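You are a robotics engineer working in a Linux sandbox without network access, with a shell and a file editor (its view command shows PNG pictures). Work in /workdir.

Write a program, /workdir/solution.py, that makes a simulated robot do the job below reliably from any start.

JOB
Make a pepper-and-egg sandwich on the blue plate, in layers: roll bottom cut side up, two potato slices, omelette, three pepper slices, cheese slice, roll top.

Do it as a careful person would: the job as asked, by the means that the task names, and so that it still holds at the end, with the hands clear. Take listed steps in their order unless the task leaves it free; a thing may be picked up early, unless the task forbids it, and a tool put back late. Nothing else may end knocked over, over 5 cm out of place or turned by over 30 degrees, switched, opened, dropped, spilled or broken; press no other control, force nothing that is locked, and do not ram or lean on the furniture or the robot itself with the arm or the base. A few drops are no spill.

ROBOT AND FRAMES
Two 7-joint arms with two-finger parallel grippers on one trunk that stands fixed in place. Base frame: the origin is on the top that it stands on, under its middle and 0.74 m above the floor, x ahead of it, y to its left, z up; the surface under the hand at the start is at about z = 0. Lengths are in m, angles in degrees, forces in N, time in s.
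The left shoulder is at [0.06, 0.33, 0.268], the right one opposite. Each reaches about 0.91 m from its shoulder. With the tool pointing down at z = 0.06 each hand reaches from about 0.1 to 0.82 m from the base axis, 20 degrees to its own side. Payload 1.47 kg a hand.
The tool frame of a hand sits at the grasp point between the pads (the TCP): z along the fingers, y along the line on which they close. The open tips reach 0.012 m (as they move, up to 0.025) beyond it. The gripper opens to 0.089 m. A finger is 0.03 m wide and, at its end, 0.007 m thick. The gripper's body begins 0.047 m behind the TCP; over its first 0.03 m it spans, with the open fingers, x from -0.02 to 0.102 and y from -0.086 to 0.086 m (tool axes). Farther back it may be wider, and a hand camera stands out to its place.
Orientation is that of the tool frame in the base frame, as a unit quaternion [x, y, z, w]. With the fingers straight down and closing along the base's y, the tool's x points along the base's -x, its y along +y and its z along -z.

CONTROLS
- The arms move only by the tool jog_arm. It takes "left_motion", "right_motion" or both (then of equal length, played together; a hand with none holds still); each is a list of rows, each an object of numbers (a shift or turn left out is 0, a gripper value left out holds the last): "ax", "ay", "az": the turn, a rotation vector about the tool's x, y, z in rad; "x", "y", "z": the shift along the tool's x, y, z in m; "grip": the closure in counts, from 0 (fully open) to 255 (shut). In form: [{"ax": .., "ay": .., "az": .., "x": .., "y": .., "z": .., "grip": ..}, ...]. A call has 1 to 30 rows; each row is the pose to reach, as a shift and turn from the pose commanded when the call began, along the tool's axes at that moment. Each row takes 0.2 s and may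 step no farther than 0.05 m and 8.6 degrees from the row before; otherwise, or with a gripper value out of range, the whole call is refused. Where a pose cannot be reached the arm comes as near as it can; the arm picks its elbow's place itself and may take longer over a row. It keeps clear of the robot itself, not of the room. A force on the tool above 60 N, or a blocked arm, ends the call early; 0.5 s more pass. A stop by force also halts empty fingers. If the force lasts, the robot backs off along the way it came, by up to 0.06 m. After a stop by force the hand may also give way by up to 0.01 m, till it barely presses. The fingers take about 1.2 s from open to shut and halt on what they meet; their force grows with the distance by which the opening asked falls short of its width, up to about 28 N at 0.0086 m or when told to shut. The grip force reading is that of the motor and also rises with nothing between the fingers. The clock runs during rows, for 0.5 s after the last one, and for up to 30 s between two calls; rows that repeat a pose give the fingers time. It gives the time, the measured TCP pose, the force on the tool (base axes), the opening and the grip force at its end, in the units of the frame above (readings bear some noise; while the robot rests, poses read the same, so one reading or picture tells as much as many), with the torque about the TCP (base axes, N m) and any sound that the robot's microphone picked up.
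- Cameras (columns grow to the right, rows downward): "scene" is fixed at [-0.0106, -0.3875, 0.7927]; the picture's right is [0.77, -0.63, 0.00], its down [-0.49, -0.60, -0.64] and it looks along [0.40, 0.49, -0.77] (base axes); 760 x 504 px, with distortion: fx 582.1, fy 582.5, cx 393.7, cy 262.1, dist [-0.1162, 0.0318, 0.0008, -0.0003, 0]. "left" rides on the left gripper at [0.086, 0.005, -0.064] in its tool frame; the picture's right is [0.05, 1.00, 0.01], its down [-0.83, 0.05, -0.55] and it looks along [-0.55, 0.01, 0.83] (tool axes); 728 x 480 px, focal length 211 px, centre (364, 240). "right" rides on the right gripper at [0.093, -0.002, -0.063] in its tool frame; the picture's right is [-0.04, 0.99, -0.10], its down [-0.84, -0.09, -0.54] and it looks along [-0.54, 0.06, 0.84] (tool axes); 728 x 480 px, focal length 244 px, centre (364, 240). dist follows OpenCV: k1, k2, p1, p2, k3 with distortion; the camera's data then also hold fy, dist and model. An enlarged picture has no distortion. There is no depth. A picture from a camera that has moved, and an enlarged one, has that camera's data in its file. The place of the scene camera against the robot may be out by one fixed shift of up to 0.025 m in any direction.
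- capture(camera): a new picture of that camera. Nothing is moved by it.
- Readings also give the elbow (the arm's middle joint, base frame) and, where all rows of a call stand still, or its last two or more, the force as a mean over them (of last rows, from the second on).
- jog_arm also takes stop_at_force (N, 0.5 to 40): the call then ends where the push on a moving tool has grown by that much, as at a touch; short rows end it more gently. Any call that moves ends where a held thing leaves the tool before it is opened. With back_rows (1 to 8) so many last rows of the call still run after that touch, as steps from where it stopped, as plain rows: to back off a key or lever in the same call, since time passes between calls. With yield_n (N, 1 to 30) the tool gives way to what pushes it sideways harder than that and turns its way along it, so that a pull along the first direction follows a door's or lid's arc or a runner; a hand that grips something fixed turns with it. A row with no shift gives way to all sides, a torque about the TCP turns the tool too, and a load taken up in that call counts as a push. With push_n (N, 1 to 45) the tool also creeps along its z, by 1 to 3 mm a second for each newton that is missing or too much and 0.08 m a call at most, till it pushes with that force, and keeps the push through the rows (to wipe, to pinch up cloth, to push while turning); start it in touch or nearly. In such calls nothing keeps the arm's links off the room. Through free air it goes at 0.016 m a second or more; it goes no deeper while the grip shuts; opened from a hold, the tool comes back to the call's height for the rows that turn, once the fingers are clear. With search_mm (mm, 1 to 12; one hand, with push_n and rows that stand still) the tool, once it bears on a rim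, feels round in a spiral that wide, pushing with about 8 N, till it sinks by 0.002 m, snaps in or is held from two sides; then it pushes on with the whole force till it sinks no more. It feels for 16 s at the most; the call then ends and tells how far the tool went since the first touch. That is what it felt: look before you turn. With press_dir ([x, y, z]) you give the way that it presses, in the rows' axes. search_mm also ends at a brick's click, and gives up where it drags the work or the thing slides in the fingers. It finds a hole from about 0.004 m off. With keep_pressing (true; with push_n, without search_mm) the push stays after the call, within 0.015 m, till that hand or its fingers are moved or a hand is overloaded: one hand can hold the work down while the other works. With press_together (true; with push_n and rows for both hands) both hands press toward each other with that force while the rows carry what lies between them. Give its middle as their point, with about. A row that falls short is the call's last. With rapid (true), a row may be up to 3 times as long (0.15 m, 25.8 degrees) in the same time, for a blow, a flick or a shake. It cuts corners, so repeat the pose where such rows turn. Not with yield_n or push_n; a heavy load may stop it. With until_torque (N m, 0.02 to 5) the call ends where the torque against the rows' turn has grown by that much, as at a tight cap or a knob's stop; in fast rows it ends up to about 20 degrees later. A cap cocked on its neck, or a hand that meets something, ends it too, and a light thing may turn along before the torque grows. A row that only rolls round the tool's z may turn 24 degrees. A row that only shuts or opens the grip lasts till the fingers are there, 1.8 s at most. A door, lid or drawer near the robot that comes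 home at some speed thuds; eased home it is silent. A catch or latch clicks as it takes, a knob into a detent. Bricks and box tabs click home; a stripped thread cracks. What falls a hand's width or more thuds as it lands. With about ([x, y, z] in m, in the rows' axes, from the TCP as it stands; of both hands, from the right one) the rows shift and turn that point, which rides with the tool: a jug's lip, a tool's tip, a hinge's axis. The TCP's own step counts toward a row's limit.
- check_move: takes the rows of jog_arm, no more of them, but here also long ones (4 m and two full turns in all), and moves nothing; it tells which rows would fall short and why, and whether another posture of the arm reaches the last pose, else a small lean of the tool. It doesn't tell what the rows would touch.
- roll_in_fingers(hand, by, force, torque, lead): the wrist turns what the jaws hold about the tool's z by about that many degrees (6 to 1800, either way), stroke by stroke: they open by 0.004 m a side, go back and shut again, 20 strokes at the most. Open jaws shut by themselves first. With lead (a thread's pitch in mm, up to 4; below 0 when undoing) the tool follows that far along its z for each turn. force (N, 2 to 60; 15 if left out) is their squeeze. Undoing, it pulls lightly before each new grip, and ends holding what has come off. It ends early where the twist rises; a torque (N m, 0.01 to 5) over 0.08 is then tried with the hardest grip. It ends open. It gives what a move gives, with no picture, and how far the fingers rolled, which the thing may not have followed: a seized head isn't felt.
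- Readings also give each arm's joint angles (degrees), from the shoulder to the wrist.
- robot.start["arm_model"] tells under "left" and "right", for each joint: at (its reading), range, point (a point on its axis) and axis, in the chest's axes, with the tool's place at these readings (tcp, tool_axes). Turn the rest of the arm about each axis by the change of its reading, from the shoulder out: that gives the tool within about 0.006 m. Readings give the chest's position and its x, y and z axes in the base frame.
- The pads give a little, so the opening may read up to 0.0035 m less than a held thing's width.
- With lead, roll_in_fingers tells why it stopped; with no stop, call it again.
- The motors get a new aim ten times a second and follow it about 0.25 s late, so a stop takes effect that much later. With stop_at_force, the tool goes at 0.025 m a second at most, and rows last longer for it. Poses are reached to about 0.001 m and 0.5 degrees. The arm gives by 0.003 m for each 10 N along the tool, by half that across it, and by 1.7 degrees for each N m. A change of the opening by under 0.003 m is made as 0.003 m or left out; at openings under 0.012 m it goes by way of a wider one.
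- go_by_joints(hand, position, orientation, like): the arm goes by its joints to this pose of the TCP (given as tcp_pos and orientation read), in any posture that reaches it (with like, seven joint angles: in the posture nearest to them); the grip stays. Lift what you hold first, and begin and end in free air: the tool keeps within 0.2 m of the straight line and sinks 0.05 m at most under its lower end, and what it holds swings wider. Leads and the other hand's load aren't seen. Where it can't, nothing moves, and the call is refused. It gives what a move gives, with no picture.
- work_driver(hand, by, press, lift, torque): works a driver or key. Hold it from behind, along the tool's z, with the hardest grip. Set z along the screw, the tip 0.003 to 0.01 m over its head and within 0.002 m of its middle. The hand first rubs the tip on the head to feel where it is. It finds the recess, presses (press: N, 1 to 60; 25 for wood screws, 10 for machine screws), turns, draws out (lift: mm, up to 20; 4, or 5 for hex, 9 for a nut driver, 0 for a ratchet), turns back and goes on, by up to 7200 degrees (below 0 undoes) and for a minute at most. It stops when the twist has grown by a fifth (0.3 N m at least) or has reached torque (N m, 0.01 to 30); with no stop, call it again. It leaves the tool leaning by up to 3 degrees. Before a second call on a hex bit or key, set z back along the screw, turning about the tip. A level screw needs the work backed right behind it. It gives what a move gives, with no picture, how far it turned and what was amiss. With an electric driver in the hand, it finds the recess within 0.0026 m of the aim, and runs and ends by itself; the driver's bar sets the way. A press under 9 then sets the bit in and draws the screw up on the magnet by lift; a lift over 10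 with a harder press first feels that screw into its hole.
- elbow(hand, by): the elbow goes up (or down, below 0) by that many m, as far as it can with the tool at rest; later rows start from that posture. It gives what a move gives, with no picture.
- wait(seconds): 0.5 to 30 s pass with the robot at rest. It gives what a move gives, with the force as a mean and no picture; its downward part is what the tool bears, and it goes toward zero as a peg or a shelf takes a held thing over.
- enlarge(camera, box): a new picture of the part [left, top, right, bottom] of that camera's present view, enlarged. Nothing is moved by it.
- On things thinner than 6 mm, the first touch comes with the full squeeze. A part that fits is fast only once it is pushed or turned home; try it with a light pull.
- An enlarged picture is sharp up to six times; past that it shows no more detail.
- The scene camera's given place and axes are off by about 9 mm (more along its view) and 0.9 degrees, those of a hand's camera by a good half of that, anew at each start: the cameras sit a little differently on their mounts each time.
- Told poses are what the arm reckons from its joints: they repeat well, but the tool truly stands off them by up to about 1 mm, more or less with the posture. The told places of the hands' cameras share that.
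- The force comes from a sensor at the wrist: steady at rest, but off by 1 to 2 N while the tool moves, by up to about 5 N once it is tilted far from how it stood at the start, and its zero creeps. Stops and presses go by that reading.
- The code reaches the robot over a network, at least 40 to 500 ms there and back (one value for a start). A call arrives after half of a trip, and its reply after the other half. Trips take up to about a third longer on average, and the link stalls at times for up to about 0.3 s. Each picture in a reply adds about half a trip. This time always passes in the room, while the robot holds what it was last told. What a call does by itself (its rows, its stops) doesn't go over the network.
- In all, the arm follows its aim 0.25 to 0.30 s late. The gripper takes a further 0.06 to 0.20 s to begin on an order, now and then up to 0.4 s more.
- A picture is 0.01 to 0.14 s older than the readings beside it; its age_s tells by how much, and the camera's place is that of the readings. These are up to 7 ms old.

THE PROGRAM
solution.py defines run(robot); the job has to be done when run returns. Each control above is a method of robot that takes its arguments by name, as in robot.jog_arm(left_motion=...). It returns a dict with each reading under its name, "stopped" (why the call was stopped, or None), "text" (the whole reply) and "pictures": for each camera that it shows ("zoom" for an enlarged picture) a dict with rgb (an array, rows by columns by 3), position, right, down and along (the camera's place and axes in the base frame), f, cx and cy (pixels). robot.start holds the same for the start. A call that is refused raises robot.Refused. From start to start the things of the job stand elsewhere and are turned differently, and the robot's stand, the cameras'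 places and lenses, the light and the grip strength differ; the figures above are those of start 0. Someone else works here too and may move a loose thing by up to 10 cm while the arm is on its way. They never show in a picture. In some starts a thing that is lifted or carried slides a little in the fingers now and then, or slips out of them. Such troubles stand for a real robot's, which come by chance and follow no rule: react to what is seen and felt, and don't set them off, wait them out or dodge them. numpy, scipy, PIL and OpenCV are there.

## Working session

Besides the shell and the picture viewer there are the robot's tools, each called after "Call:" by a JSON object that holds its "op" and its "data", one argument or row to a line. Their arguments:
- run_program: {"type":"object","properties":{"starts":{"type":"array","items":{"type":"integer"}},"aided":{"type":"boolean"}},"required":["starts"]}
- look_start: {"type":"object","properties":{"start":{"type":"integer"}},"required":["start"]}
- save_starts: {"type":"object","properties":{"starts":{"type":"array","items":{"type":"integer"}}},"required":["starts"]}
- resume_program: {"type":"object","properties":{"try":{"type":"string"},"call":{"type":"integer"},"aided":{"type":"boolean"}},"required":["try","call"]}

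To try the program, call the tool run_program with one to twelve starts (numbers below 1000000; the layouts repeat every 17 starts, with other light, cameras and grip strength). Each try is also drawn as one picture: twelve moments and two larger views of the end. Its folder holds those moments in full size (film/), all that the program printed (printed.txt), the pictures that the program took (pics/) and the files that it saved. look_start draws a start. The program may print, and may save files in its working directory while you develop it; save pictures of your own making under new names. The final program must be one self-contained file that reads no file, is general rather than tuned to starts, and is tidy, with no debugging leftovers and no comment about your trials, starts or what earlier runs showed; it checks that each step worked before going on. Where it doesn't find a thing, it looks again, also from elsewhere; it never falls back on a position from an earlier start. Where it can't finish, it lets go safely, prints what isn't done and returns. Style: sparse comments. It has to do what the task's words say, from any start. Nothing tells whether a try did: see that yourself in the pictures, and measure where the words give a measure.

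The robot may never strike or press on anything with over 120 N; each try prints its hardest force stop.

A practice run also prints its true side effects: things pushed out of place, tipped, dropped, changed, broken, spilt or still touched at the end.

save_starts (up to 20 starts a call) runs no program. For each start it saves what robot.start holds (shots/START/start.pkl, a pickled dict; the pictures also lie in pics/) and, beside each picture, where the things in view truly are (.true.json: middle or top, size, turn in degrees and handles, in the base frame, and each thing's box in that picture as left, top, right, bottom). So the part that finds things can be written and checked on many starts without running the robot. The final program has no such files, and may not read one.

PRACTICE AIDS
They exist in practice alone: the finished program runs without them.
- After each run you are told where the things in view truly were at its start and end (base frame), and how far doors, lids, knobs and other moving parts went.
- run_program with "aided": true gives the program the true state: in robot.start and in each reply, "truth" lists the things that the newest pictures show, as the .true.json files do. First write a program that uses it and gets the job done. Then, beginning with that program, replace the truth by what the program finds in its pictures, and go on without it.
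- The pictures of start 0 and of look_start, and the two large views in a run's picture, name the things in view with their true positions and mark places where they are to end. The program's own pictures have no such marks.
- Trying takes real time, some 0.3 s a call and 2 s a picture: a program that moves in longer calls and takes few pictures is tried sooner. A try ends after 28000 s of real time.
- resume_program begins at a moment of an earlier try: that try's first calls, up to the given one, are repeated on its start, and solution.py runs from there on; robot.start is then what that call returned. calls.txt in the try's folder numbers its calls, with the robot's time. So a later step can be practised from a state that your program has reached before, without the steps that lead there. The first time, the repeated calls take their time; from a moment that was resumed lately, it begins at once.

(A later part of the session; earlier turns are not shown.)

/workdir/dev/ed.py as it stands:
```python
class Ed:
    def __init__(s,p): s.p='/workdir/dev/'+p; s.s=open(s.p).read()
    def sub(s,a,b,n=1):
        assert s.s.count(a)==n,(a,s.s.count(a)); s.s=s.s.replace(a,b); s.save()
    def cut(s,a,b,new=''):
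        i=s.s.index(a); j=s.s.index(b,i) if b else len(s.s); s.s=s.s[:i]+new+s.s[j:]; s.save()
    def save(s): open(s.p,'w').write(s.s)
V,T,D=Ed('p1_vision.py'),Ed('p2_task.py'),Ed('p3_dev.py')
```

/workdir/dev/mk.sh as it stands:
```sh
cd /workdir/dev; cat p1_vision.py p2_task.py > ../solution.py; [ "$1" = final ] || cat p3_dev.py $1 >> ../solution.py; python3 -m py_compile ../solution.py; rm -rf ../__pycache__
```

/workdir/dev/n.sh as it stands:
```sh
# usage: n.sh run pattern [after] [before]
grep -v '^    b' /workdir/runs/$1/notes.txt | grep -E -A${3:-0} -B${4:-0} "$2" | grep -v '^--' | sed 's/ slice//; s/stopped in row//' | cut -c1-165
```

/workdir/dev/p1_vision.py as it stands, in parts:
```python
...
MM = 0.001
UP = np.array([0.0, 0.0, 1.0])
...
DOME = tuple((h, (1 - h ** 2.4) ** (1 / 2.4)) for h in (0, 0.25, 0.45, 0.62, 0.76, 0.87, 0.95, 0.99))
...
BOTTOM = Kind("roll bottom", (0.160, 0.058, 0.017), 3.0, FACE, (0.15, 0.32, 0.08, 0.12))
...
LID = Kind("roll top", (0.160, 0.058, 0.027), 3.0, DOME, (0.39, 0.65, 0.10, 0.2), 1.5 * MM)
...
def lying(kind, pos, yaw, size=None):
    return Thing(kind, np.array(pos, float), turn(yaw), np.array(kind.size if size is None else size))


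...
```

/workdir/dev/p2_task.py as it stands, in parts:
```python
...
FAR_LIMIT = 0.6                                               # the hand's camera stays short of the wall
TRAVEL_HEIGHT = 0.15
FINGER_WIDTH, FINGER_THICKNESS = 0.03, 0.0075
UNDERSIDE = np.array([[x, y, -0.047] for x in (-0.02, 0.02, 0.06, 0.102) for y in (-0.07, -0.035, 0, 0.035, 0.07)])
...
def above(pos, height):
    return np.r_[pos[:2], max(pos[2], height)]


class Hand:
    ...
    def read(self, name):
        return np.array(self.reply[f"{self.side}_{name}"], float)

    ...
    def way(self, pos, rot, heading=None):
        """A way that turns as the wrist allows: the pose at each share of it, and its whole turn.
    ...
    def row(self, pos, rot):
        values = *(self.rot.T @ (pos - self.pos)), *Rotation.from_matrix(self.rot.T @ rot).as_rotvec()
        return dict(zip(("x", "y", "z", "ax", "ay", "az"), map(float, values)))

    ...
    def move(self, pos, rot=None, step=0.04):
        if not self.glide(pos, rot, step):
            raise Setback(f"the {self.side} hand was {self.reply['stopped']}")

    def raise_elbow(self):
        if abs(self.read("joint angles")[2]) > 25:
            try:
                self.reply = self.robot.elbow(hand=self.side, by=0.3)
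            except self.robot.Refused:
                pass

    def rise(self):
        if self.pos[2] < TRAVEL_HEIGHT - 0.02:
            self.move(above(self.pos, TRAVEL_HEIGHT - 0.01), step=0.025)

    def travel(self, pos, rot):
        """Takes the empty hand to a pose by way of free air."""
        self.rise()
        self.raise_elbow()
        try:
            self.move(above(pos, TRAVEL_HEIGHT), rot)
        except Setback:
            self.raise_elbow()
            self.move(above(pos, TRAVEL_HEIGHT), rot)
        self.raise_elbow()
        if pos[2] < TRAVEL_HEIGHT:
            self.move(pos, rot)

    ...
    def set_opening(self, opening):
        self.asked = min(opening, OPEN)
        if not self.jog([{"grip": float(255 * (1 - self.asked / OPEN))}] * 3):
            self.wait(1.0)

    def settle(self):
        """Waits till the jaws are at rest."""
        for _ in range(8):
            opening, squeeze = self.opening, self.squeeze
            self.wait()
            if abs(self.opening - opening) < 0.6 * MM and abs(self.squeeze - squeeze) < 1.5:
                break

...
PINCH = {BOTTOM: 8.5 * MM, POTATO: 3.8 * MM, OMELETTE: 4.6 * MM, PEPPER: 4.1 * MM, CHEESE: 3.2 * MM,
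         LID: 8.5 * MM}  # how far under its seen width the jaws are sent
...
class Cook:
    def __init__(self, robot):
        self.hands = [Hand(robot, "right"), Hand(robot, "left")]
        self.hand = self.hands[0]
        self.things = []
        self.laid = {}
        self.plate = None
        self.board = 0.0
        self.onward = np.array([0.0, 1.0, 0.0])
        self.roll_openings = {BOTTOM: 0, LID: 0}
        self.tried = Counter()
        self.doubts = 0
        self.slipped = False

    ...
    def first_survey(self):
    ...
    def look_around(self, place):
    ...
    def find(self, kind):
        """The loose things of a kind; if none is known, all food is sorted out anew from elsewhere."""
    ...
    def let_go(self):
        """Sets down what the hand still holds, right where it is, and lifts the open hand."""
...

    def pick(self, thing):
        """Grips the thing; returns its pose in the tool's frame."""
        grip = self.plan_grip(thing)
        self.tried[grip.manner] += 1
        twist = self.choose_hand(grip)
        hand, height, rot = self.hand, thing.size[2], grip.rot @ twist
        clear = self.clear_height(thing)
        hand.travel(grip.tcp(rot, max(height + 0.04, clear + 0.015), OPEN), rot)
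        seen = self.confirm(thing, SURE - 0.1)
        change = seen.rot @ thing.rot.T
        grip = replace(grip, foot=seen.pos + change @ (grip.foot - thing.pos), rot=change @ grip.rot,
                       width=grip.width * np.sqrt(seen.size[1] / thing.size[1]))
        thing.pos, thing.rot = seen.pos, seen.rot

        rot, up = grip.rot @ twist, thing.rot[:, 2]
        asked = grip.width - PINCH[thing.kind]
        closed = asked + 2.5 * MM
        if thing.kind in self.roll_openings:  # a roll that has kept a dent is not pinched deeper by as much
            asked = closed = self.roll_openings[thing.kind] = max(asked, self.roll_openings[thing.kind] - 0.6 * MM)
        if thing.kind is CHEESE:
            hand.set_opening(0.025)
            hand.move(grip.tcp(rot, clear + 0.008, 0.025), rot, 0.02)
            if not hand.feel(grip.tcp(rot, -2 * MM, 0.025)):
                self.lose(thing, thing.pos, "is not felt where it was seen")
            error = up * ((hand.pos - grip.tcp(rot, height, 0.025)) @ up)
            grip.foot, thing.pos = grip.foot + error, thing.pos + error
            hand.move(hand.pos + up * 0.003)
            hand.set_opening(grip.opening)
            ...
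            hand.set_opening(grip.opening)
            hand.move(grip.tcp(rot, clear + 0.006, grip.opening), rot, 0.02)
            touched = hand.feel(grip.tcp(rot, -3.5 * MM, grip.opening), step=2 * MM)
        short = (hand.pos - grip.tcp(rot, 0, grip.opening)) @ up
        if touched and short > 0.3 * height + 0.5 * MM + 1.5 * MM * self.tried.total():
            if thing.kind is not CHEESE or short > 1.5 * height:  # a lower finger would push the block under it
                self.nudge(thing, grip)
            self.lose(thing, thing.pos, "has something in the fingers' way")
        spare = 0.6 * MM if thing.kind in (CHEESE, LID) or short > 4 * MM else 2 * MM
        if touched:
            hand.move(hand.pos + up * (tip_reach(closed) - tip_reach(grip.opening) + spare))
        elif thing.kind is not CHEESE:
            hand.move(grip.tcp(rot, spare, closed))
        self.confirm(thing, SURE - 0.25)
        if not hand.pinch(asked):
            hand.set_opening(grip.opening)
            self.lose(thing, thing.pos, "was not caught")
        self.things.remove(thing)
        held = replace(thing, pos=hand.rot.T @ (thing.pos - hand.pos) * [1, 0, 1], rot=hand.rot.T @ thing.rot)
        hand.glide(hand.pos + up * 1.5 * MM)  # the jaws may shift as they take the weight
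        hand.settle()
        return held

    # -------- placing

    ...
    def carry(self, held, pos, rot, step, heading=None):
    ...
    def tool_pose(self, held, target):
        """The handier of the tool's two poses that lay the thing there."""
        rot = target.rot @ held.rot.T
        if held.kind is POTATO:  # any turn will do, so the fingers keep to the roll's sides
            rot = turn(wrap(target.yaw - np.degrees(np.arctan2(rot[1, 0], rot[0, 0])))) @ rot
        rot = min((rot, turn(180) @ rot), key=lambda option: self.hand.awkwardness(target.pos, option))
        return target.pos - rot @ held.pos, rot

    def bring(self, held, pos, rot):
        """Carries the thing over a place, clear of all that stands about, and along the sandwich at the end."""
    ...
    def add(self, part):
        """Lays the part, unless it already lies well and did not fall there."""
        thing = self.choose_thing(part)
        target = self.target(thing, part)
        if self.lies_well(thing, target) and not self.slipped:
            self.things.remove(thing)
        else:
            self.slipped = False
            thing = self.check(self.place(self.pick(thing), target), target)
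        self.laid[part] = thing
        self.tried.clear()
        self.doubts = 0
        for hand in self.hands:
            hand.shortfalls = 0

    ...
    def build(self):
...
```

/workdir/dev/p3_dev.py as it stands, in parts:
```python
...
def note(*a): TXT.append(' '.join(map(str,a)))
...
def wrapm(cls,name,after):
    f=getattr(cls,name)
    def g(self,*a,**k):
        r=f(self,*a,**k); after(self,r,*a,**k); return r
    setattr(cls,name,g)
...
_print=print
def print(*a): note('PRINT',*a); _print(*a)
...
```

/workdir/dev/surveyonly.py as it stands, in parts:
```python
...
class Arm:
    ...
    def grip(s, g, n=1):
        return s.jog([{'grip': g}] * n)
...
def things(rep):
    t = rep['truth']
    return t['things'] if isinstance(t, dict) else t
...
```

```bash
cd /workdir/dev; python3 - <<'E'
from ed import *
T.sub('''        if thing.kind in self.roll_openings:  # a roll that has kept a dent is not pinched deeper by as much
            asked = closed = self.roll_openings[thing.kind] = max(asked, self.roll_openings[thing.kind] - 0.6 * MM)
''','')
T.sub('''        spare = 0.6 * MM if thing.kind''','''        if thing.kind in self.roll_widths:
            asked = closed = self.roll_opening(thing.kind, grip.width, short / height)
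        spare = 0.6 * MM if thing.kind''')
T.sub('''    def pick(self, thing):
''','''    def roll_opening(self, kind, width, share):
        """The opening for a roll half, with the finger tips at that share of its height. A dent counts little."""
        width = self.roll_widths[kind] = max(width, self.roll_widths[kind] - 0.6 * MM)
        if kind is LID:
            width *= np.interp(share, *zip(*DOME))
        return width - PINCH[kind] - min(self.deeper, 6 * MM)

    def pick(self, thing):
''')
T.sub('''        self.roll_openings = {BOTTOM: 0, LID: 0}
''','''        self.roll_widths = {BOTTOM: 0, LID: 0}
        self.deeper = 0.0
''')
T.sub('''        hand.settle()
        return held
''','''        hand.settle()
        self.deeper += np.interp(hand.squeeze, (0.5, 3), (2.5 * MM, 0))  # after a faint grip, any next one is firmer
        return held
''')
T.sub('''        self.tried.clear()
        self.doubts = 0
''','''        self.tried.clear()
        self.doubts, self.deeper = 0, 0.0
''')
E
cat > x17.py <<'E'


# lid beside the board's edge
PARTS=((LID,0),)
wrapm(Cook,'roll_opening',lambda s,r,k,w,sh:note(f'  opening {r*1000:.1f} width {w*1000:.1f} short {sh*27:.1f} deeper {s.deeper*1000:.1f}'))
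wrapm(Cook,'nudge',lambda s,r,*a:note('  NUDGED'))
def _run(robot):
    cook=Cook(robot); cook.first_survey()
    for n in range(3):
        note('SETUP')
        for k in range(5):
            try:
                held=cook.pick(cook.find(LID)[0])
                t=lying(LID,[0.165,0.195-0.03*n,cook.board+0.0135],88,held.size)
                pos,rot=cook.tool_pose(held,t); h=cook.hand
                cook.bring(held,pos,rot); cook.carry(held,pos+UP*.002,rot,.01); h.set_opening(.066); cook.let_go(); cook.look_around(t.pos); break
            except Setback as e: print('setup',e); cook.let_go()
        cook.tried.clear(); cook.deeper=0; cook.slipped=False; note('TEST'); _print('TEST')
        try: cook.build()
        except (Setback,NotSeen) as e: print('FAILED',e); break
        cook.things.append(cook.laid.pop(0))
    raise SystemExit
E
cd ..; bash dev/mk.sh x17.py
```

```text
(no output)
```

Call:
{"op": "run_program", "data": {
  "starts": [612000,340000,340017,68],
  "aided": true
}}

```text
start 612000: the program ran to its end; ended at 192 s after 93 calls; force stops 0; side effects: the hand isn't clear of sub roll top; picture: runs/078_start612000/film.png
truly, at the start (base frame, m): roll bottom middle [0.545, 0.188, 0.009], turned 91.0 degrees; potato slice middle [0.345, -0.279, 0.021], turned -19.0 degrees; potato slice middle [0.44, -0.273, 0.021], turned -7.0 degrees; omelette middle [0.261, -0.18, 0.023], turned 91.0 degrees; roasted pepper slice middle [0.33, -0.156, 0.02], turned -48.0 degrees; roasted pepper slice middle [0.376, -0.144, 0.02], turned 125.0 degrees; roasted pepper slice middle [0.446, -0.178, 0.02], turned -83.0 degrees; cheese slice middle [0.245, 0.243, 0.038], turned 107.0 degrees; roll top middle [0.169, 0.214, 0.019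], turned 90.0 degrees; blue oval plate middle [0.312, 0.048, 0.02], turned -74.0 degrees; black griddle middle [0.339, -0.207, 0.018], turned 87.0 degrees; beech cutting board middle [0.34, 0.001, 0.006], turned -89.0 degrees; cheddar block middle [0.242, 0.247, 0.024], turned 97.0 degrees
truly, at the end (base frame, m): roll bottom middle [0.545, 0.188, 0.009], turned 91.0 degrees; potato slice middle [0.345, -0.279, 0.021], turned -19.0 degrees; potato slice middle [0.44, -0.273, 0.021], turned -7.0 degrees; omelette middle [0.261, -0.18, 0.023], turned 91.0 degrees; roasted pepper slice middle [0.33, -0.156, 0.02], turned -48.0 degrees; roasted pepper slice middle [0.376, -0.144, 0.02], turned 125.0 degrees; roasted pepper slice middle [0.446, -0.178, 0.02], turned -83.0 degrees; cheese slice middle [0.245, 0.243, 0.038], turned 107.0 degrees; roll top middle [0.157, 0.197, 0.014], turned 89.0 degrees; blue oval plate middle [0.312, 0.048, 0.02], turned -74.0 degrees; cheddar block middle [0.242, 0.247, 0.024], turned 97.0 degrees; beech cutting board middle [0.34, 0.001, 0.006], turned -89.0 degrees
TEST
FAILED the right hand does not reach [0.149 0.197 0.14 ]

start 340000: the program ran to its end; ended at 902 s after 517 calls; force stops 0; side effects: none; picture: runs/078_start340000/film.png
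truly, at the start (base frame, m): roll bottom middle [0.545, 0.188, 0.009], turned 91.0 degrees; potato slice middle [0.345, -0.279, 0.021], turned -19.0 degrees; potato slice middle [0.44, -0.273, 0.021], turned -7.0 degrees; omelette middle [0.261, -0.18, 0.023], turned 91.0 degrees; roasted pepper slice middle [0.33, -0.156, 0.02], turned -48.0 degrees; roasted pepper slice middle [0.376, -0.144, 0.02], turned 125.0 degrees; roasted pepper slice middle [0.446, -0.178, 0.02], turned -83.0 degrees; cheese slice middle [0.245, 0.243, 0.038], turned 107.0 degrees; roll top middle [0.168, 0.214, 0.019], turned 90.0 degrees; blue oval plate middle [0.312, 0.048, 0.02], turned -74.0 degrees; beech cutting board middle [0.34, 0.001, 0.006], turned -89.0 degrees; cheddar block middle [0.242, 0.247, 0.024], turned 97.0 degrees; black griddle middle [0.339, -0.207, 0.018], turned 87.0 degrees
truly, at the end (base frame, m): roll bottom middle [0.545, 0.188, 0.009], turned 91.0 degrees; potato slice middle [0.345, -0.279, 0.021], turned -19.0 degrees; potato slice middle [0.44, -0.273, 0.021], turned -7.0 degrees; omelette middle [0.261, -0.18, 0.023], turned 91.0 degrees; roasted pepper slice middle [0.33, -0.156, 0.02], turned -48.0 degrees; roasted pepper slice middle [0.376, -0.144, 0.02], turned 125.0 degrees; roasted pepper slice middle [0.446, -0.178, 0.02], turned -83.0 degrees; cheese slice middle [0.265, 0.245, 0.038], turned 128.0 degrees; roll top middle [0.311, 0.049, 0.03], turned 106.0 degrees; blue oval plate middle [0.312, 0.047, 0.02], turned -74.0 degrees; beech cutting board middle [0.34, 0.001, 0.006], turned -89.0 degrees; cheddar block middle [0.261, 0.247, 0.024], turned 119.0 degrees; napkin middle [0.152, -0.535, 0.017], its own corners [[0.2, -0.508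, 0.001], [0.248, -0.583, 0.001], [0.148, -0.604, 0.001], [0.072, -0.41, 0.001]], 33% lying open; black griddle middle [0.339, -0.207, 0.018], turned 87.0 degrees
TEST
Trying again: the right hand does not reach [0.27  0.193 0.2  ].
Trying again: the roll top slipped out of the fingers.
Trying again: the roll top is no longer where it was seen.
Trying again: the roll top slipped out of the fingers.
TEST
Trying again: the right hand does not reach [0.27  0.162 0.2  ].
TEST
Trying again: the right hand does not reach [0.27  0.134 0.2  ].
Trying again: the roll top did not touch down at the height expected.

start 340017: the program ran to its end; ended at 547 s after 309 calls; force stops 0; side effects: none; picture: runs/078_start340017/film.png
truly, at the start (base frame, m): roll bottom middle [0.545, 0.188, 0.009], turned 91.0 degrees; potato slice middle [0.345, -0.279, 0.021], turned -19.0 degrees; potato slice middle [0.44, -0.273, 0.021], turned -7.0 degrees; omelette middle [0.261, -0.18, 0.023], turned 91.0 degrees; roasted pepper slice middle [0.33, -0.156, 0.02], turned -48.0 degrees; roasted pepper slice middle [0.376, -0.144, 0.02], turned 125.0 degrees; roasted pepper slice middle [0.446, -0.178, 0.02], turned -83.0 degrees; cheese slice middle [0.245, 0.243, 0.038], turned 107.0 degrees; roll top middle [0.168, 0.214, 0.019], turned 90.0 degrees; blue oval plate middle [0.312, 0.048, 0.02], turned -74.0 degrees; black griddle middle [0.339, -0.207, 0.018], turned 87.0 degrees; cheddar block middle [0.242, 0.247, 0.024], turned 97.0 degrees; beech cutting board middle [0.34, 0.001, 0.006], turned -89.0 degrees
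truly, at the end (base frame, m): roll bottom middle [0.545, 0.188, 0.009], turned 91.0 degrees; potato slice middle [0.345, -0.279, 0.021], turned -19.0 degrees; potato slice middle [0.44, -0.273, 0.021], turned -7.0 degrees; omelette middle [0.261, -0.18, 0.023], turned 91.0 degrees; roasted pepper slice middle [0.33, -0.156, 0.02], turned -48.0 degrees; roasted pepper slice middle [0.376, -0.144, 0.02], turned 125.0 degrees; roasted pepper slice middle [0.446, -0.178, 0.02], turned -83.0 degrees; cheese slice middle [0.245, 0.243, 0.038], turned 107.0 degrees; roll top middle [0.312, 0.048, 0.03], turned -75.0 degrees; blue oval plate middle [0.312, 0.048, 0.02], turned -74.0 degrees; beech cutting board middle [0.34, 0.001, 0.006], turned -89.0 degrees; black griddle middle [0.339, -0.207, 0.018], turned 87.0 degrees
TEST
setup the right hand does not reach [0.27  0.165 0.2  ]
TEST
Trying again: the left hand does not reach [0.165 0.167 0.052].
TEST

start 68: the program ran to its end; ended at 677 s after 375 calls; force stops 0; side effects: none; picture: runs/078_start68/film.png
truly, at the start (base frame, m): roll bottom middle [0.545, 0.188, 0.009], turned 91.0 degrees; potato slice middle [0.345, -0.279, 0.021], turned -19.0 degrees; potato slice middle [0.44, -0.273, 0.021], turned -7.0 degrees; omelette middle [0.261, -0.18, 0.023], turned 91.0 degrees; roasted pepper slice middle [0.33, -0.156, 0.02], turned -48.0 degrees; roasted pepper slice middle [0.376, -0.144, 0.02], turned 125.0 degrees; roasted pepper slice middle [0.446, -0.178, 0.02], turned -83.0 degrees; cheese slice middle [0.245, 0.243, 0.038], turned 107.0 degrees; roll top middle [0.168, 0.214, 0.019], turned 90.0 degrees; blue oval plate middle [0.312, 0.048, 0.02], turned -74.0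 degrees; black griddle middle [0.339, -0.207, 0.018], turned 87.0 degrees; beech cutting board middle [0.34, 0.001, 0.006], turned -89.0 degrees; cheddar block middle [0.242, 0.247, 0.024], turned 97.0 degrees
truly, at the end (base frame, m): roll bottom middle [0.545, 0.188, 0.009], turned 91.0 degrees; potato slice middle [0.345, -0.279, 0.021], turned -19.0 degrees; omelette middle [0.261, -0.18, 0.023], turned 91.0 degrees; cheese slice middle [0.245, 0.243, 0.038], turned 107.0 degrees; roll top middle [0.311, 0.048, 0.03], turned -74.0 degrees; blue oval plate middle [0.312, 0.048, 0.02], turned -74.0 degrees; beech cutting board middle [0.34, 0.001, 0.006], turned -89.0 degrees; cheddar block middle [0.242, 0.247, 0.024], turned 97.0 degrees; black griddle middle [0.339, -0.207, 0.018], turned 87.0 degrees; napkin middle [0.152, -0.535, 0.017], its own corners [[0.2, -0.508, 0.001], [0.248, -0.583, 0.001], [0.148, -0.604, 0.001], [0.072, -0.41, 0.001]], 33% lying open
TEST
setup the right hand does not reach [0.27  0.165 0.2  ]
TEST
Trying again: the roll top has something in the fingers' way.
Trying again: the left hand does not reach [0.147 0.164 0.052].
TEST
Trying again: the right hand does not reach [0.27  0.134 0.2  ].
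```

```bash
cd /workdir; for s in 612000 340000 68; do echo == $s; grep -E "SETUP|TEST|GRIP|opening|NUDG|pinch|STOP|PRINT|roll top.*ERR" runs/078_start$s/notes.txt | grep -v "#" | sed -e 's/ s\[[^]]*\]//' -e 's/ t[0-9]*\.[0-9] / /' -e 's/stopped in //' -e 's/PRINT Trying again://' | cut -c1-135; done; tail -5 runs/078_start612000/notes.txt
```

```text
== 612000
    b0.76  roll top [169.4 213.2 20.6] y91 t10 ERR [0.4 -0.8 1.6] y1 t-2
SETUP
GRIP right (0, 0) merit 12.0 gaps 14.0 lean -20
  opening 49.2 width 57.7 short -0.0 deeper 0.0
  pinch 49.2 True [167.1 205.8 34.1] w49.6/49.2 g1.7 Fz0.4 right [   8   74   80  123 -104   64 -135]
    b0.78  roll top [164.8 196.7 13.7] y88 t1 ERR [0.8 -0.3 -0.3] y0 t1
TEST
GRIP right (0, 0) merit 12.0 gaps 14.0 lean -0
PRINT FAILED the right hand does not reach [0.149 0.197 0.14 ]
== 340000
    b0.73  roll top [170.1 212.7 20.6] y90 t9 ERR [2.1 -1.3 1.6] y0 t-3
SETUP
GRIP left (0, 0) merit 12.0 gaps 14.0 lean -20
  opening 49.0 width 57.5 short -0.3 deeper 0.0
  pinch 49.0 True [166.0 205.4 33.7] w50.0/49.0 g1.5 Fz0.1 left [ 58 -25  12 178 -16  44  -8]
    b0.77  roll top [164.6 198.4 13.6] y88 t2 ERR [-1.4 -0.6 -0.4] y-0 t2
TEST
GRIP right (0, 0) merit 12.0 gaps 14.0 lean 10
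  opening 47.2 width 57.9 short 9.2 deeper 0.0
  pinch 47.2 True [164.5 193.5 35.4] w47.6/47.2 g1.7 Fz1.0 right [-71 -28 151 123  29  24 -30]
  STOP row 7 (right hand): the held thing left the tool; the commanded  [164.9 193.4 93.5] w46.9/47.2 g0.1 Fz0.3
 the right hand does not reach [0.27  0.193 0.2  ].
    b0.74  roll top [166.7 192.4 16.4] y88 t9 ERR [-1.3 -1.6 2.4] y0 t9
GRIP left (0, 0) merit 9.5 gaps 14.0 lean -10
  opening 47.0 width 57.3 short 4.0 deeper 1.3
  pinch 47.0 True [163.7 187.6 32.5] w47.9/47.0 g2.1 Fz0.9 left [ 71 -30 -10 181 -28  39  -5]
  STOP row 6 (left hand): the held thing left the tool; the commanded p [247.2 169.8 94.5] w46.9/47.0 g0.0 Fz-0.4
    b0.76  roll top [179.2 181.8 21.5] y103 t11 ERR [0.2 -0.2 0.5] y0 t-1
 the roll top slipped out of the fingers.
GRIP left (0, -0.009) merit 9.3 gaps 7.0 lean -10
    b0.86  roll top [120.9 186.7 13.7] y95 t1 ERR [-1.1 0.7 -0.3] y-1 t1
 the roll top is no longer where it was seen.
GRIP left (0, 0.009) merit 9.3 gaps 7.0 lean -10
  opening 48.0 width 58.0 short 0.0 deeper 1.5
  pinch 48.0 True [122.6 172.3 26.7] w49.0/48.0 g2.0 Fz1.4 left [ 57 -28  21 180  12  38 -20]
  STOP row 14 (left hand): the held thing left the tool; the commanded  [315.5 35.4 88.1] w47.9/48.0 g0.1 Fz0.1
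    b0.91  roll top [301.5 61.2 30.0] y98 t2 ERR [-0.5 0.2 0.0] y0 t2
 the roll top slipped out of the fingers.
GRIP left (0, 0.009) merit 4.8 gaps 12.0 lean -0
  opening 47.1 width 58.0 short 0.8 deeper 2.3
  pinch 47.1 True [303.6 52.2 41.3] w47.9/47.1 g2.3 Fz0.4 left [ 32   3  16 150  -5  27 -28]
   S roll top [310.7 48.0 29.8] y105 t0 ERR [-0.3 -0.0 -0.2] y-1 t0
SETUP
GRIP left (0, 0) merit 12.0 gaps 14.0 lean -0
  opening 49.5 width 58.0 short 0.1 deeper 0.0
  pinch 49.5 True [311.1 47.7 40.7] w50.7/49.5 g2.3 Fz1.9 left [ 31   5  17 148  -4  28 -24]
    b0.78  roll top [163.8 163.7 13.2] y88 t1 ERR [-1.2 -0.3 -0.8] y-0 t1
TEST
GRIP right (0, 0) merit 12.0 gaps 14.0 lean -0
  NUDGED
 the right hand does not reach [0.27  0.162 0.2  ].
    b0.84  roll top [145.8 165.4 14.4] y88 t1 ERR [-0.2 0.4 0.4] y0 t1
GRIP left (0, 0) merit 9.5 gaps 14.0 lean -0
  opening 49.2 width 57.7 short -0.5 deeper 0.0
  pinch 49.2 True [145.5 164.3 24.0] w50.0/49.2 g2.7 Fz1.1 left [110 -72 -82 179 -82  72  16]
   S roll top [310.7 47.7 29.9] y105 t1 ERR [-0.3 -0.3 -0.1] y0 t1
SETUP
GRIP left (0, 0) merit 12.0 gaps 14.0 lean -0
  opening 49.5 width 58.0 short -0.5 deeper 0.0
  pinch 49.5 True [311.0 47.3 40.6] w50.3/49.5 g1.8 Fz2.1 left [ 83   6 -34 148   7  28 -31]
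    b0.79  roll top [164.4 134.9 13.7] y88 t0 ERR [-0.6 -0.1 -0.3] y-0 t0
TEST
GRIP right (0, 0) merit 12.0 gaps 14.0 lean -0
  NUDGED
 the right hand does not reach [0.27  0.134 0.2  ].
    b0.85  roll top [145.4 136.7 14.2] y88 t0 ERR [-0.6 0.7 0.2] y-0 t0
GRIP left (0, 0) merit 9.5 gaps 14.0 lean -0
  opening 49.5 width 58.0 short -0.9 deeper 0.0
  pinch 49.5 True [145.9 135.3 24.0] w50.7/49.5 g1.9 Fz1.5 left [ 67 -23  -1 180  -1  22 -26]
  STOP row 6 (left hand): the held thing left the tool; the commanded p [312.5 47.1 53.9] w49.0/49.5 g1.8 Fz2.0
    b0.91  roll top [310.9 48.5 29.4] y106 t1 ERR [-0.1 -0.5 -0.6] y-0 t1
 the roll top did not touch down at the height expected.
   S roll top [310.9 48.5 29.4] y106 t1 ERR [-0.1 -0.5 -0.6] y-0 t1
== 68
    b0.78  roll top [167.6 212.4 20.5] y91 t9 ERR [-0.4 -1.6 1.5] y1 t-3
SETUP
GRIP left (0, 0) merit 12.0 gaps 14.0 lean -20
  opening 49.5 width 58.0 short 0.2 deeper 0.0
  pinch 49.5 True [165.6 207.7 34.6] w50.8/49.5 g3.5 Fz-0.1 left [ 61 -25   8 178 -19  45  -5]
    b0.80  roll top [164.6 194.9 14.2] y88 t2 ERR [-1.4 -1.1 0.2] y0 t2
TEST
GRIP right (0, 0) merit 12.0 gaps 14.0 lean -0
  opening 46.6 width 57.7 short 10.0 deeper 0.0
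  pinch 46.6 True [164.3 195.4 34.9] w47.9/46.6 g3.0 Fz0.2 right [  45   34   36  113  -32   42 -168]
   S roll top [311.2 48.1 29.4] y-74 t0 ERR [-0.8 1.1 -0.6] y0 t0
SETUP
GRIP right (0, 0) merit 12.0 gaps 14.0 lean -0
  opening 49.4 width 58.0 short 0.7 deeper 0.0
  pinch 49.4 True [311.8 47.8 40.8] w50.8/49.4 g4.0 Fz2.8 right [ 45  16  11 132  -6  33 -46]
PRINT setup the right hand does not reach [0.27  0.165 0.2  ]
    b0.81  roll top [162.9 163.9 13.9] y89 t3 ERR [-2.1 -0.1 -0.1] y1 t3
GRIP left (0, 0) merit 9.5 gaps 14.0 lean -0
  opening 47.6 width 58.2 short 9.1 deeper 0.0
  pinch 47.6 True [164.0 164.4 33.4] w48.5/47.6 g3.1 Fz0.5 left [100 -52 -66 179 -68  52   9]
    b0.82  roll top [164.4 163.9 14.0] y88 t1 ERR [-0.6 -0.1 -0.0] y0 t1
TEST
GRIP left (0, 0) merit 12.0 gaps 14.0 lean -0
  NUDGED
    b0.87  roll top [145.6 163.4 14.2] y88 t2 ERR [-0.4 -0.6 0.2] y0 t2
 the roll top has something in the fingers' way.
GRIP left (0, 0) merit 9.5 gaps 14.0 lean -0
 the left hand does not reach [0.147 0.164 0.052].
GRIP left (0, -0.009) merit 9.3 gaps 7.0 lean -10
  opening 49.2 width 57.7 short -0.1 deeper 0.0
  pinch 49.2 True [146.3 169.1 26.8] w50.8/49.2 g3.3 Fz1.6 left [ 41 -27  33 178  20  37 -39]
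   S roll top [311.9 49.3 29.6] y106 t1 ERR [-0.1 0.3 -0.4] y0 t1
SETUP
GRIP left (0, 0) merit 12.0 gaps 14.0 lean -0
  opening 49.3 width 57.8 short 0.0 deeper 0.0
  pinch 49.3 True [311.6 49.1 40.4] w50.8/49.3 g3.7 Fz0.6 left [ 19   6  29 147  -6  29 -21]
    b0.82  roll top [164.6 134.1 13.5] y89 t1 ERR [-1.4 0.1 -0.5] y-0 t1
TEST
GRIP right (0, 0) merit 12.0 gaps 14.0 lean -0
  NUDGED
 the right hand does not reach [0.27  0.134 0.2  ].
    b0.87  roll top [145.8 134.3 13.8] y89 t0 ERR [-1.2 -0.7 -0.2] y0 t0
GRIP left (0, 0) merit 9.5 gaps 14.0 lean -0
  opening 49.4 width 57.9 short -0.6 deeper 0.0
  pinch 49.4 True [146.9 135.4 23.7] w50.8/49.4 g3.8 Fz0.5 left [ 68 -22  -4 180  -2  22 -25]
   S roll top [311.2 48.6 29.2] y106 t1 ERR [0.2 0.6 -0.8] y0 t1
  free_side -1 t180.4 [165.7 197.0 29.7] w72.0/71.8 g0.8 Fz1.3
  feel False left [-0.0 0.3 0.1] t182.3 [149.7 197.8 30.3] w72.0/71.8 g0.1 Fz-0.1
  feel False left [0.4 -0.3 -0.4] t183.6 [150.1 197.5 25.9] w72.0/71.8 g0.0 Fz-0.2
END
PRINT FAILED the right hand does not reach [0.149 0.197 0.14 ]
```

```bash
cd /workdir; tail -8 runs/078_start612000/calls.txt; cat > dev/x18.py <<'E'


def run(robot):
    s=robot.start; _print(s['text'][:900])
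    h=Hand(robot,'right')
    def show(t): _print(t,h.pos.round(3),h.read('joint angles').round(),h.read('elbow').round(3),h.reply['stopped'],'|',h.reply['text'][:330].replace('\n',' '))
    for d in ([0,0,.11],[.03,0,.11],[.06,0,.11]):
        _print(d,robot.check_move(right_motion=[h.row(h.pos+d,h.rot)])['text'][:400])
    try: h.rise()
    except Setback as e: _print(e)
    show('rise')
    try: h.raise_elbow()
    except Setback as e: _print(e)
    show('elbow')
    try: h.rise()
    except Setback as e: _print(e)
    show('rise')
    raise SystemExit
E
bash dev/mk.sh x18.py
```

```text
86 183.6 s jog_arm
87 184.7 s jog_arm
88 185.9 s wait
89 187.0 s wait
90 188.2 s wait
91 189.3 s wait
92 190.5 s wait
93 191.6 s jog_arm
```

Call:
{"op": "resume_program", "data": {
  "try": "078_start612000",
  "call": 86
}}

```text
start 612000: the program ran to its end; ended at 187 s after 6 calls; force stops 0; side effects: none; picture: runs/079_start612000/film.png
truly, at the start (base frame, m): roll bottom middle [0.545, 0.188, 0.009], turned 91.0 degrees; potato slice middle [0.345, -0.279, 0.021], turned -19.0 degrees; potato slice middle [0.44, -0.273, 0.021], turned -7.0 degrees; omelette middle [0.261, -0.18, 0.023], turned 91.0 degrees; roasted pepper slice middle [0.33, -0.156, 0.02], turned -48.0 degrees; roasted pepper slice middle [0.376, -0.144, 0.02], turned 125.0 degrees; roasted pepper slice middle [0.446, -0.178, 0.02], turned -83.0 degrees; cheese slice middle [0.245, 0.243, 0.038], turned 107.0 degrees; roll top middle [0.169, 0.214, 0.019], turned 90.0 degrees; blue oval plate middle [0.312, 0.048, 0.02], turned -74.0 degrees; black griddle middle [0.339, -0.207, 0.018], turned 87.0 degrees; beech cutting board middle [0.34, 0.001, 0.006], turned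 -89.0 degrees; cheddar block middle [0.242, 0.247, 0.024], turned 97.0 degrees
truly, at the end (base frame, m): roll bottom middle [0.545, 0.188, 0.009], turned 91.0 degrees; potato slice middle [0.345, -0.279, 0.021], turned -19.0 degrees; potato slice middle [0.44, -0.273, 0.021], turned -7.0 degrees; omelette middle [0.261, -0.18, 0.023], turned 91.0 degrees; roasted pepper slice middle [0.33, -0.156, 0.02], turned -48.0 degrees; roasted pepper slice middle [0.376, -0.144, 0.02], turned 125.0 degrees; roasted pepper slice middle [0.446, -0.178, 0.02], turned -83.0 degrees; cheese slice middle [0.245, 0.243, 0.038], turned 107.0 degrees; roll top middle [0.158, 0.197, 0.014], turned 89.0 degrees; blue oval plate middle [0.312, 0.048, 0.02], turned -74.0 degrees; cheddar block middle [0.242, 0.247, 0.024], turned 97.0 degrees; beech cutting board middle [0.34, 0.001, 0.006], turned -89.0 degrees
time: 183.6
left_tcp_pos: [0.3297, 0.5405, 0.2701]
left_orientation: [0.821, -0.572, 0.0, 0.0]
left_force: [0.0, 0.1, 0.1]
left_torque: [-0.02, 0.0, 0.01]
left_gripper_width: 0.0888
left_gripper_force: 0.0
left_joint angles: [-10.1, -29.0, -23.2, 134.9, -11.5, 72.5, -96.8]
left_elbow: [-0.0419, 0.333, 0.548]
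right_tcp_pos: [0.1498, 0.1978, 0.0259]
right_orientation: [0.717, 0.697, -0.004, -0.004]
right_force: [-0.4, -0.1, -0.2]
right_torque: [0.02, -0.05, 0.0]
right_gripper_width: 0.072
right_gripper_force: 0.2
right_joint angles: [88.5, 29.8, -8.8, 113.0, 8.2, 37.9, -13.9]
right_elbow: [0.073, -0.1399, 0.497]
right joints allow a turn about the tool's z of: [90.0, 0.0]
chest position: [0.0002, -0.0, 0.2681]
chest axes: [[1.0, 0.0, 0.0], [0.0, 1.0, 0.0], [0.0, 0.0, 1.0]]
[0, 0, 0.11] right hand would fall short: row 1 (row 1: the arm would meet the other arm; short by 0.073 m and 0.0 degrees; no clear posture reaches the last pose from here; it does with the tool turned by [0.0, 15.0, 0.0] degrees about the base axes)
[0.03, 0, 0.11] every row is in reach
[0.06, 0, 0.11] every row is in reach
the right hand does not reach [0.15  0.198 0.14 ]
rise [0.15  0.197 0.064] [ 89.  25.  -9. 113.   7.  43. -13.] [ 0.072 -0.159  0.511] None | time: 185.8 left_tcp_pos: [0.3297, 0.5405, 0.2701] left_orientation: [0.821, -0.572, 0.0, 0.0] left_force: [0.0, 0.2, 0.1] left_torque: [-0.04, -0.01, 0.02] left_gripper_width: 0.0888 left_gripper_force: 0.0 left_joint angles: [-10.1, -29.0, -23.2, 134.9, -11.5, 72.5, -96.8] left_elbow: [-0.0419, 0.333, 0.548] right_tcp_pos: [0.
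elbow [0.15  0.197 0.064] [ 89.  25.  -9. 113.   7.  43. -13.] [ 0.072 -0.159  0.511] None | time: 185.8 left_tcp_pos: [0.3297, 0.5405, 0.2701] left_orientation: [0.821, -0.572, 0.0, 0.0] left_force: [0.0, 0.2, 0.1] left_torque: [-0.04, -0.01, 0.02] left_gripper_width: 0.0888 left_gripper_force: 0.0 left_joint angles: [-10.1, -29.0, -23.2, 134.9, -11.5, 72.5, -96.8] left_elbow: [-0.0419, 0.333, 0.548] right_tcp_pos: [0.
the right hand does not reach [0.15  0.197 0.14 ]
rise [0.15  0.197 0.065] [ 89.  25.  -9. 113.   7.  43. -13.] [ 0.072 -0.159  0.511] None | time: 186.8 left_tcp_pos: [0.3297, 0.5405, 0.2701] left_orientation: [0.821, -0.572, 0.0, 0.0] left_force: [0.0, 0.1, 0.1] left_torque: [-0.03, 0.0, 0.01] left_gripper_width: 0.0888 left_gripper_force: 0.2 left_joint angles: [-10.1, -29.0, -23.2, 134.9, -11.5, 72.5, -96.8] left_elbow: [-0.0419, 0.333, 0.548] right_tcp_pos: [0.14
```

View /workdir/runs/078_start612000/film.png

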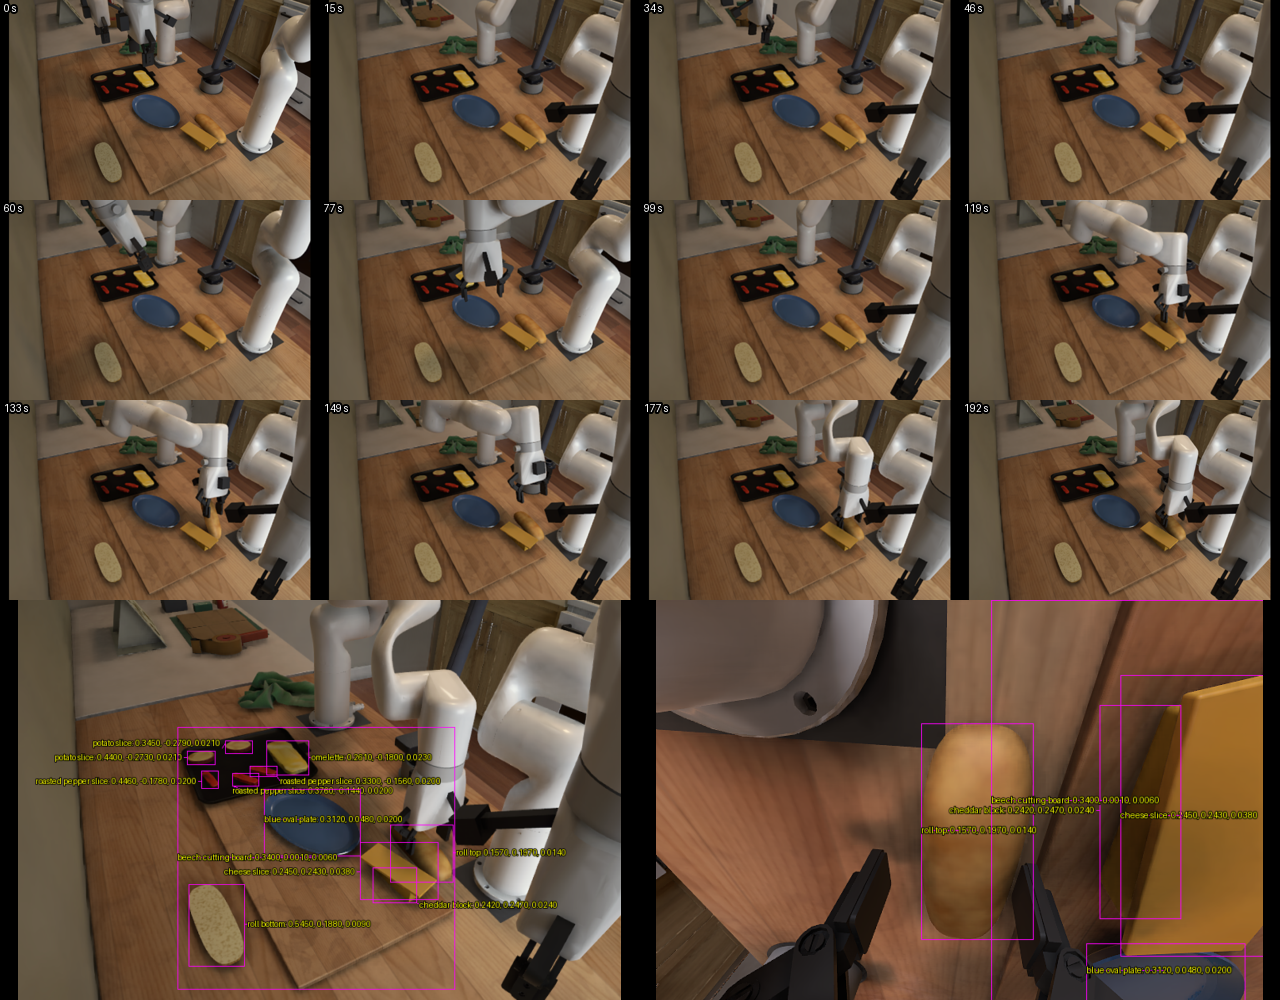

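```bash
cd /workdir/dev; python3 - <<'E'
from ed import *
T.sub('''    def rise(self):
        if self.pos[2] < TRAVEL_HEIGHT - 0.02:
            self.move(above(self.pos, TRAVEL_HEIGHT - 0.01), step=0.025)
''','''    def rise(self):
        """Goes straight up, or up and outward where the other arm's shoulder is in the way."""
        if self.pos[2] < TRAVEL_HEIGHT - 0.02:
            try:
                self.move(above(self.pos, TRAVEL_HEIGHT - 0.01), step=0.025)
            except Setback:
                self.move(above(self.pos + [0.05 * np.sign(ROOMY - self.pos[0]), 0, 0], TRAVEL_HEIGHT), step=0.025)
''')
T.sub('''        except Setback:
            self.raise_elbow()
            self.move(above(pos, TRAVEL_HEIGHT), rot)
''','''        except Setback:
            self.move(np.r_[ROOMY, self.pos[1:]])
            self.raise_elbow()
            self.move(self.pos, rot)
            self.move(above(pos, TRAVEL_HEIGHT), rot)
''')
T.sub('''TRAVEL_HEIGHT = 0.15
''','''ROOMY = 0.38                                                  # so far ahead a hand can turn freely
TRAVEL_HEIGHT = 0.15
''')
E
cd ..; bash dev/mk.sh x17.py
```

```text
(no output)
```

Call:
{"op": "run_program", "data": {
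  "starts": [612000,340000,340017,17],
  "aided": true
}}

```text
start 612000: the program ran to its end; ended at 211 s after 118 calls; force stops 0; side effects: none; picture: runs/080_start612000/film.png
truly, at the start (base frame, m): roll bottom middle [0.545, 0.188, 0.009], turned 91.0 degrees; potato slice middle [0.345, -0.279, 0.021], turned -19.0 degrees; potato slice middle [0.44, -0.273, 0.021], turned -7.0 degrees; omelette middle [0.261, -0.18, 0.023], turned 91.0 degrees; roasted pepper slice middle [0.33, -0.156, 0.02], turned -48.0 degrees; roasted pepper slice middle [0.376, -0.144, 0.02], turned 125.0 degrees; roasted pepper slice middle [0.446, -0.178, 0.02], turned -83.0 degrees; cheese slice middle [0.245, 0.243, 0.038], turned 107.0 degrees; roll top middle [0.169, 0.214, 0.019], turned 90.0 degrees; blue oval plate middle [0.312, 0.048, 0.02], turned -74.0 degrees; black griddle middle [0.339, -0.207, 0.018], turned 87.0 degrees; beech cutting board middle [0.34, 0.001, 0.006], turned -89.0 degrees; cheddar block middle [0.242, 0.247, 0.024], turned 97.0 degrees
truly, at the end (base frame, m): roll bottom middle [0.545, 0.188, 0.009], turned 91.0 degrees; potato slice middle [0.345, -0.279, 0.021], turned -19.0 degrees; potato slice middle [0.44, -0.273, 0.021], turned -7.0 degrees; omelette middle [0.261, -0.18, 0.023], turned 91.0 degrees; roasted pepper slice middle [0.33, -0.156, 0.02], turned -48.0 degrees; roasted pepper slice middle [0.376, -0.144, 0.02], turned 125.0 degrees; roasted pepper slice middle [0.446, -0.178, 0.02], turned -83.0 degrees; cheese slice middle [0.245, 0.243, 0.038], turned 107.0 degrees; roll top middle [0.147, 0.199, 0.014], turned 86.0 degrees; blue oval plate middle [0.312, 0.048, 0.02], turned -74.0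 degrees; cheddar block middle [0.242, 0.247, 0.024], turned 97.0 degrees; beech cutting board middle [0.34, 0.001, 0.006], turned -89.0 degrees
TEST
FAILED the right hand does not reach [0.189 0.193 0.15 ]

start 340000: the program ran to its end; ended at 789 s after 503 calls; force stops 0; side effects: none; picture: runs/080_start340000/film.png
truly, at the start (base frame, m): roll bottom middle [0.545, 0.188, 0.009], turned 91.0 degrees; potato slice middle [0.345, -0.279, 0.021], turned -19.0 degrees; potato slice middle [0.44, -0.273, 0.021], turned -7.0 degrees; omelette middle [0.261, -0.18, 0.023], turned 91.0 degrees; roasted pepper slice middle [0.33, -0.156, 0.02], turned -48.0 degrees; roasted pepper slice middle [0.376, -0.144, 0.02], turned 125.0 degrees; roasted pepper slice middle [0.446, -0.178, 0.02], turned -83.0 degrees; cheese slice middle [0.245, 0.243, 0.038], turned 107.0 degrees; roll top middle [0.168, 0.214, 0.019], turned 90.0 degrees; blue oval plate middle [0.312, 0.048, 0.02], turned -74.0 degrees; beech cutting board middle [0.34, 0.001, 0.006], turned -89.0 degrees; cheddar block middle [0.242, 0.247, 0.024], turned 97.0 degrees; black griddle middle [0.339, -0.207, 0.018], turned 87.0 degrees
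truly, at the end (base frame, m): roll bottom middle [0.545, 0.188, 0.009], turned 91.0 degrees; potato slice middle [0.345, -0.279, 0.021], turned -19.0 degrees; potato slice middle [0.44, -0.273, 0.021], turned -7.0 degrees; omelette middle [0.261, -0.18, 0.023], turned 91.0 degrees; roasted pepper slice middle [0.33, -0.156, 0.02], turned -48.0 degrees; roasted pepper slice middle [0.376, -0.144, 0.02], turned 125.0 degrees; roasted pepper slice middle [0.446, -0.178, 0.02], turned -83.0 degrees; cheese slice middle [0.245, 0.243, 0.038], turned 107.0 degrees; roll top middle [0.311, 0.048, 0.03], turned 106.0 degrees; blue oval plate middle [0.312, 0.048, 0.02], turned -74.0 degrees; beech cutting board middle [0.34, 0.001, 0.006], turned -89.0 degrees; cheddar block middle [0.242, 0.247, 0.024], turned 97.0 degrees; black griddle middle [0.339, -0.207, 0.018], turned 87.0 degrees; napkin middle [0.152, -0.535, 0.017], its own corners [[0.2, -0.508, 0.001], [0.248, -0.583, 0.001], [0.148, -0.604, 0.001], [0.072, -0.41, 0.001]], 33% lying open
TEST
Trying again: the roll top slipped out of the fingers.
Trying again: the roll top has something in the fingers' way.
setup the roll top slipped out of the fingers
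TEST
Trying again: the roll top has something in the fingers' way.
Trying again: the roll top slipped out of the fingers.
Trying again: the roll top slipped out of the fingers.
TEST
Trying again: the roll top has something in the fingers' way.

start 340017: the program ran to its end; ended at 510 s after 300 calls; force stops 0; side effects: none; picture: runs/080_start340017/film.png
truly, at the start (base frame, m): roll bottom middle [0.545, 0.188, 0.009], turned 91.0 degrees; potato slice middle [0.345, -0.279, 0.021], turned -19.0 degrees; potato slice middle [0.44, -0.273, 0.021], turned -7.0 degrees; omelette middle [0.261, -0.18, 0.023], turned 91.0 degrees; roasted pepper slice middle [0.33, -0.156, 0.02], turned -48.0 degrees; roasted pepper slice middle [0.376, -0.144, 0.02], turned 125.0 degrees; roasted pepper slice middle [0.446, -0.178, 0.02], turned -83.0 degrees; cheese slice middle [0.245, 0.243, 0.038], turned 107.0 degrees; roll top middle [0.168, 0.214, 0.019], turned 90.0 degrees; blue oval plate middle [0.312, 0.048, 0.02], turned -74.0 degrees; black griddle middle [0.339, -0.207, 0.018], turned 87.0 degrees; cheddar block middle [0.242, 0.247, 0.024], turned 97.0 degrees; beech cutting board middle [0.34, 0.001, 0.006], turned -89.0 degrees
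truly, at the end (base frame, m): roll bottom middle [0.545, 0.188, 0.009], turned 91.0 degrees; potato slice middle [0.345, -0.279, 0.021], turned -19.0 degrees; potato slice middle [0.44, -0.273, 0.021], turned -7.0 degrees; omelette middle [0.261, -0.18, 0.023], turned 91.0 degrees; roasted pepper slice middle [0.33, -0.156, 0.02], turned -48.0 degrees; roasted pepper slice middle [0.376, -0.144, 0.02], turned 125.0 degrees; roasted pepper slice middle [0.446, -0.178, 0.02], turned -83.0 degrees; cheese slice middle [0.245, 0.243, 0.038], turned 107.0 degrees; roll top middle [0.311, 0.049, 0.03], turned 106.0 degrees; blue oval plate middle [0.312, 0.048, 0.02], turned -74.0 degrees; beech cutting board middle [0.34, 0.001, 0.006], turned -89.0 degrees; cheddar block middle [0.242, 0.247, 0.024], turned 97.0 degrees; black griddle middle [0.339, -0.207, 0.018], turned 87.0 degrees
TEST
TEST
Trying again: the roll top has something in the fingers' way.
Trying again: the left hand does not reach [0.146 0.164 0.053].
TEST

start 17: the program ran to its end; ended at 792 s after 422 calls; force stops 0; side effects: none; picture: runs/080_start17/film.png
truly, at the start (base frame, m): roll bottom middle [0.545, 0.188, 0.009], turned 91.0 degrees; potato slice middle [0.345, -0.279, 0.021], turned -19.0 degrees; potato slice middle [0.44, -0.273, 0.021], turned -7.0 degrees; omelette middle [0.261, -0.18, 0.023], turned 91.0 degrees; roasted pepper slice middle [0.33, -0.156, 0.02], turned -48.0 degrees; roasted pepper slice middle [0.376, -0.144, 0.02], turned 125.0 degrees; roasted pepper slice middle [0.446, -0.178, 0.02], turned -83.0 degrees; cheese slice middle [0.245, 0.243, 0.038], turned 107.0 degrees; roll top middle [0.168, 0.214, 0.019], turned 90.0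 degrees; blue oval plate middle [0.312, 0.048, 0.02], turned -74.0 degrees; black griddle middle [0.339, -0.207, 0.018], turned 87.0 degrees; cheddar block middle [0.242, 0.247, 0.024], turned 97.0 degrees; beech cutting board middle [0.34, 0.001, 0.006], turned -89.0 degrees
truly, at the end (base frame, m): roll bottom middle [0.545, 0.188, 0.009], turned 91.0 degrees; potato slice middle [0.345, -0.279, 0.021], turned -19.0 degrees; potato slice middle [0.44, -0.273, 0.021], turned -7.0 degrees; omelette middle [0.261, -0.18, 0.023], turned 91.0 degrees; roasted pepper slice middle [0.33, -0.156, 0.02], turned -48.0 degrees; roasted pepper slice middle [0.376, -0.144, 0.02], turned 125.0 degrees; roasted pepper slice middle [0.446, -0.178, 0.02], turned -83.0 degrees; cheese slice middle [0.245, 0.243, 0.038], turned 107.0 degrees; roll top middle [0.312, 0.048, 0.03], turned 106.0 degrees; blue oval plate middle [0.312, 0.048, 0.02], turned -74.0 degrees; beech cutting board middle [0.34, 0.001, 0.006], turned -89.0 degrees; cheddar block middle [0.242, 0.247, 0.024], turned 97.0 degrees; black griddle middle [0.339, -0.207, 0.017], turned 87.0 degrees
setup the roll top slipped out of the fingers
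TEST
Trying again: the roll top slipped out of the fingers.
Trying again: the roll top slipped out of the fingers.
Trying again: the roll top slipped out of the fingers.
TEST
TEST
```

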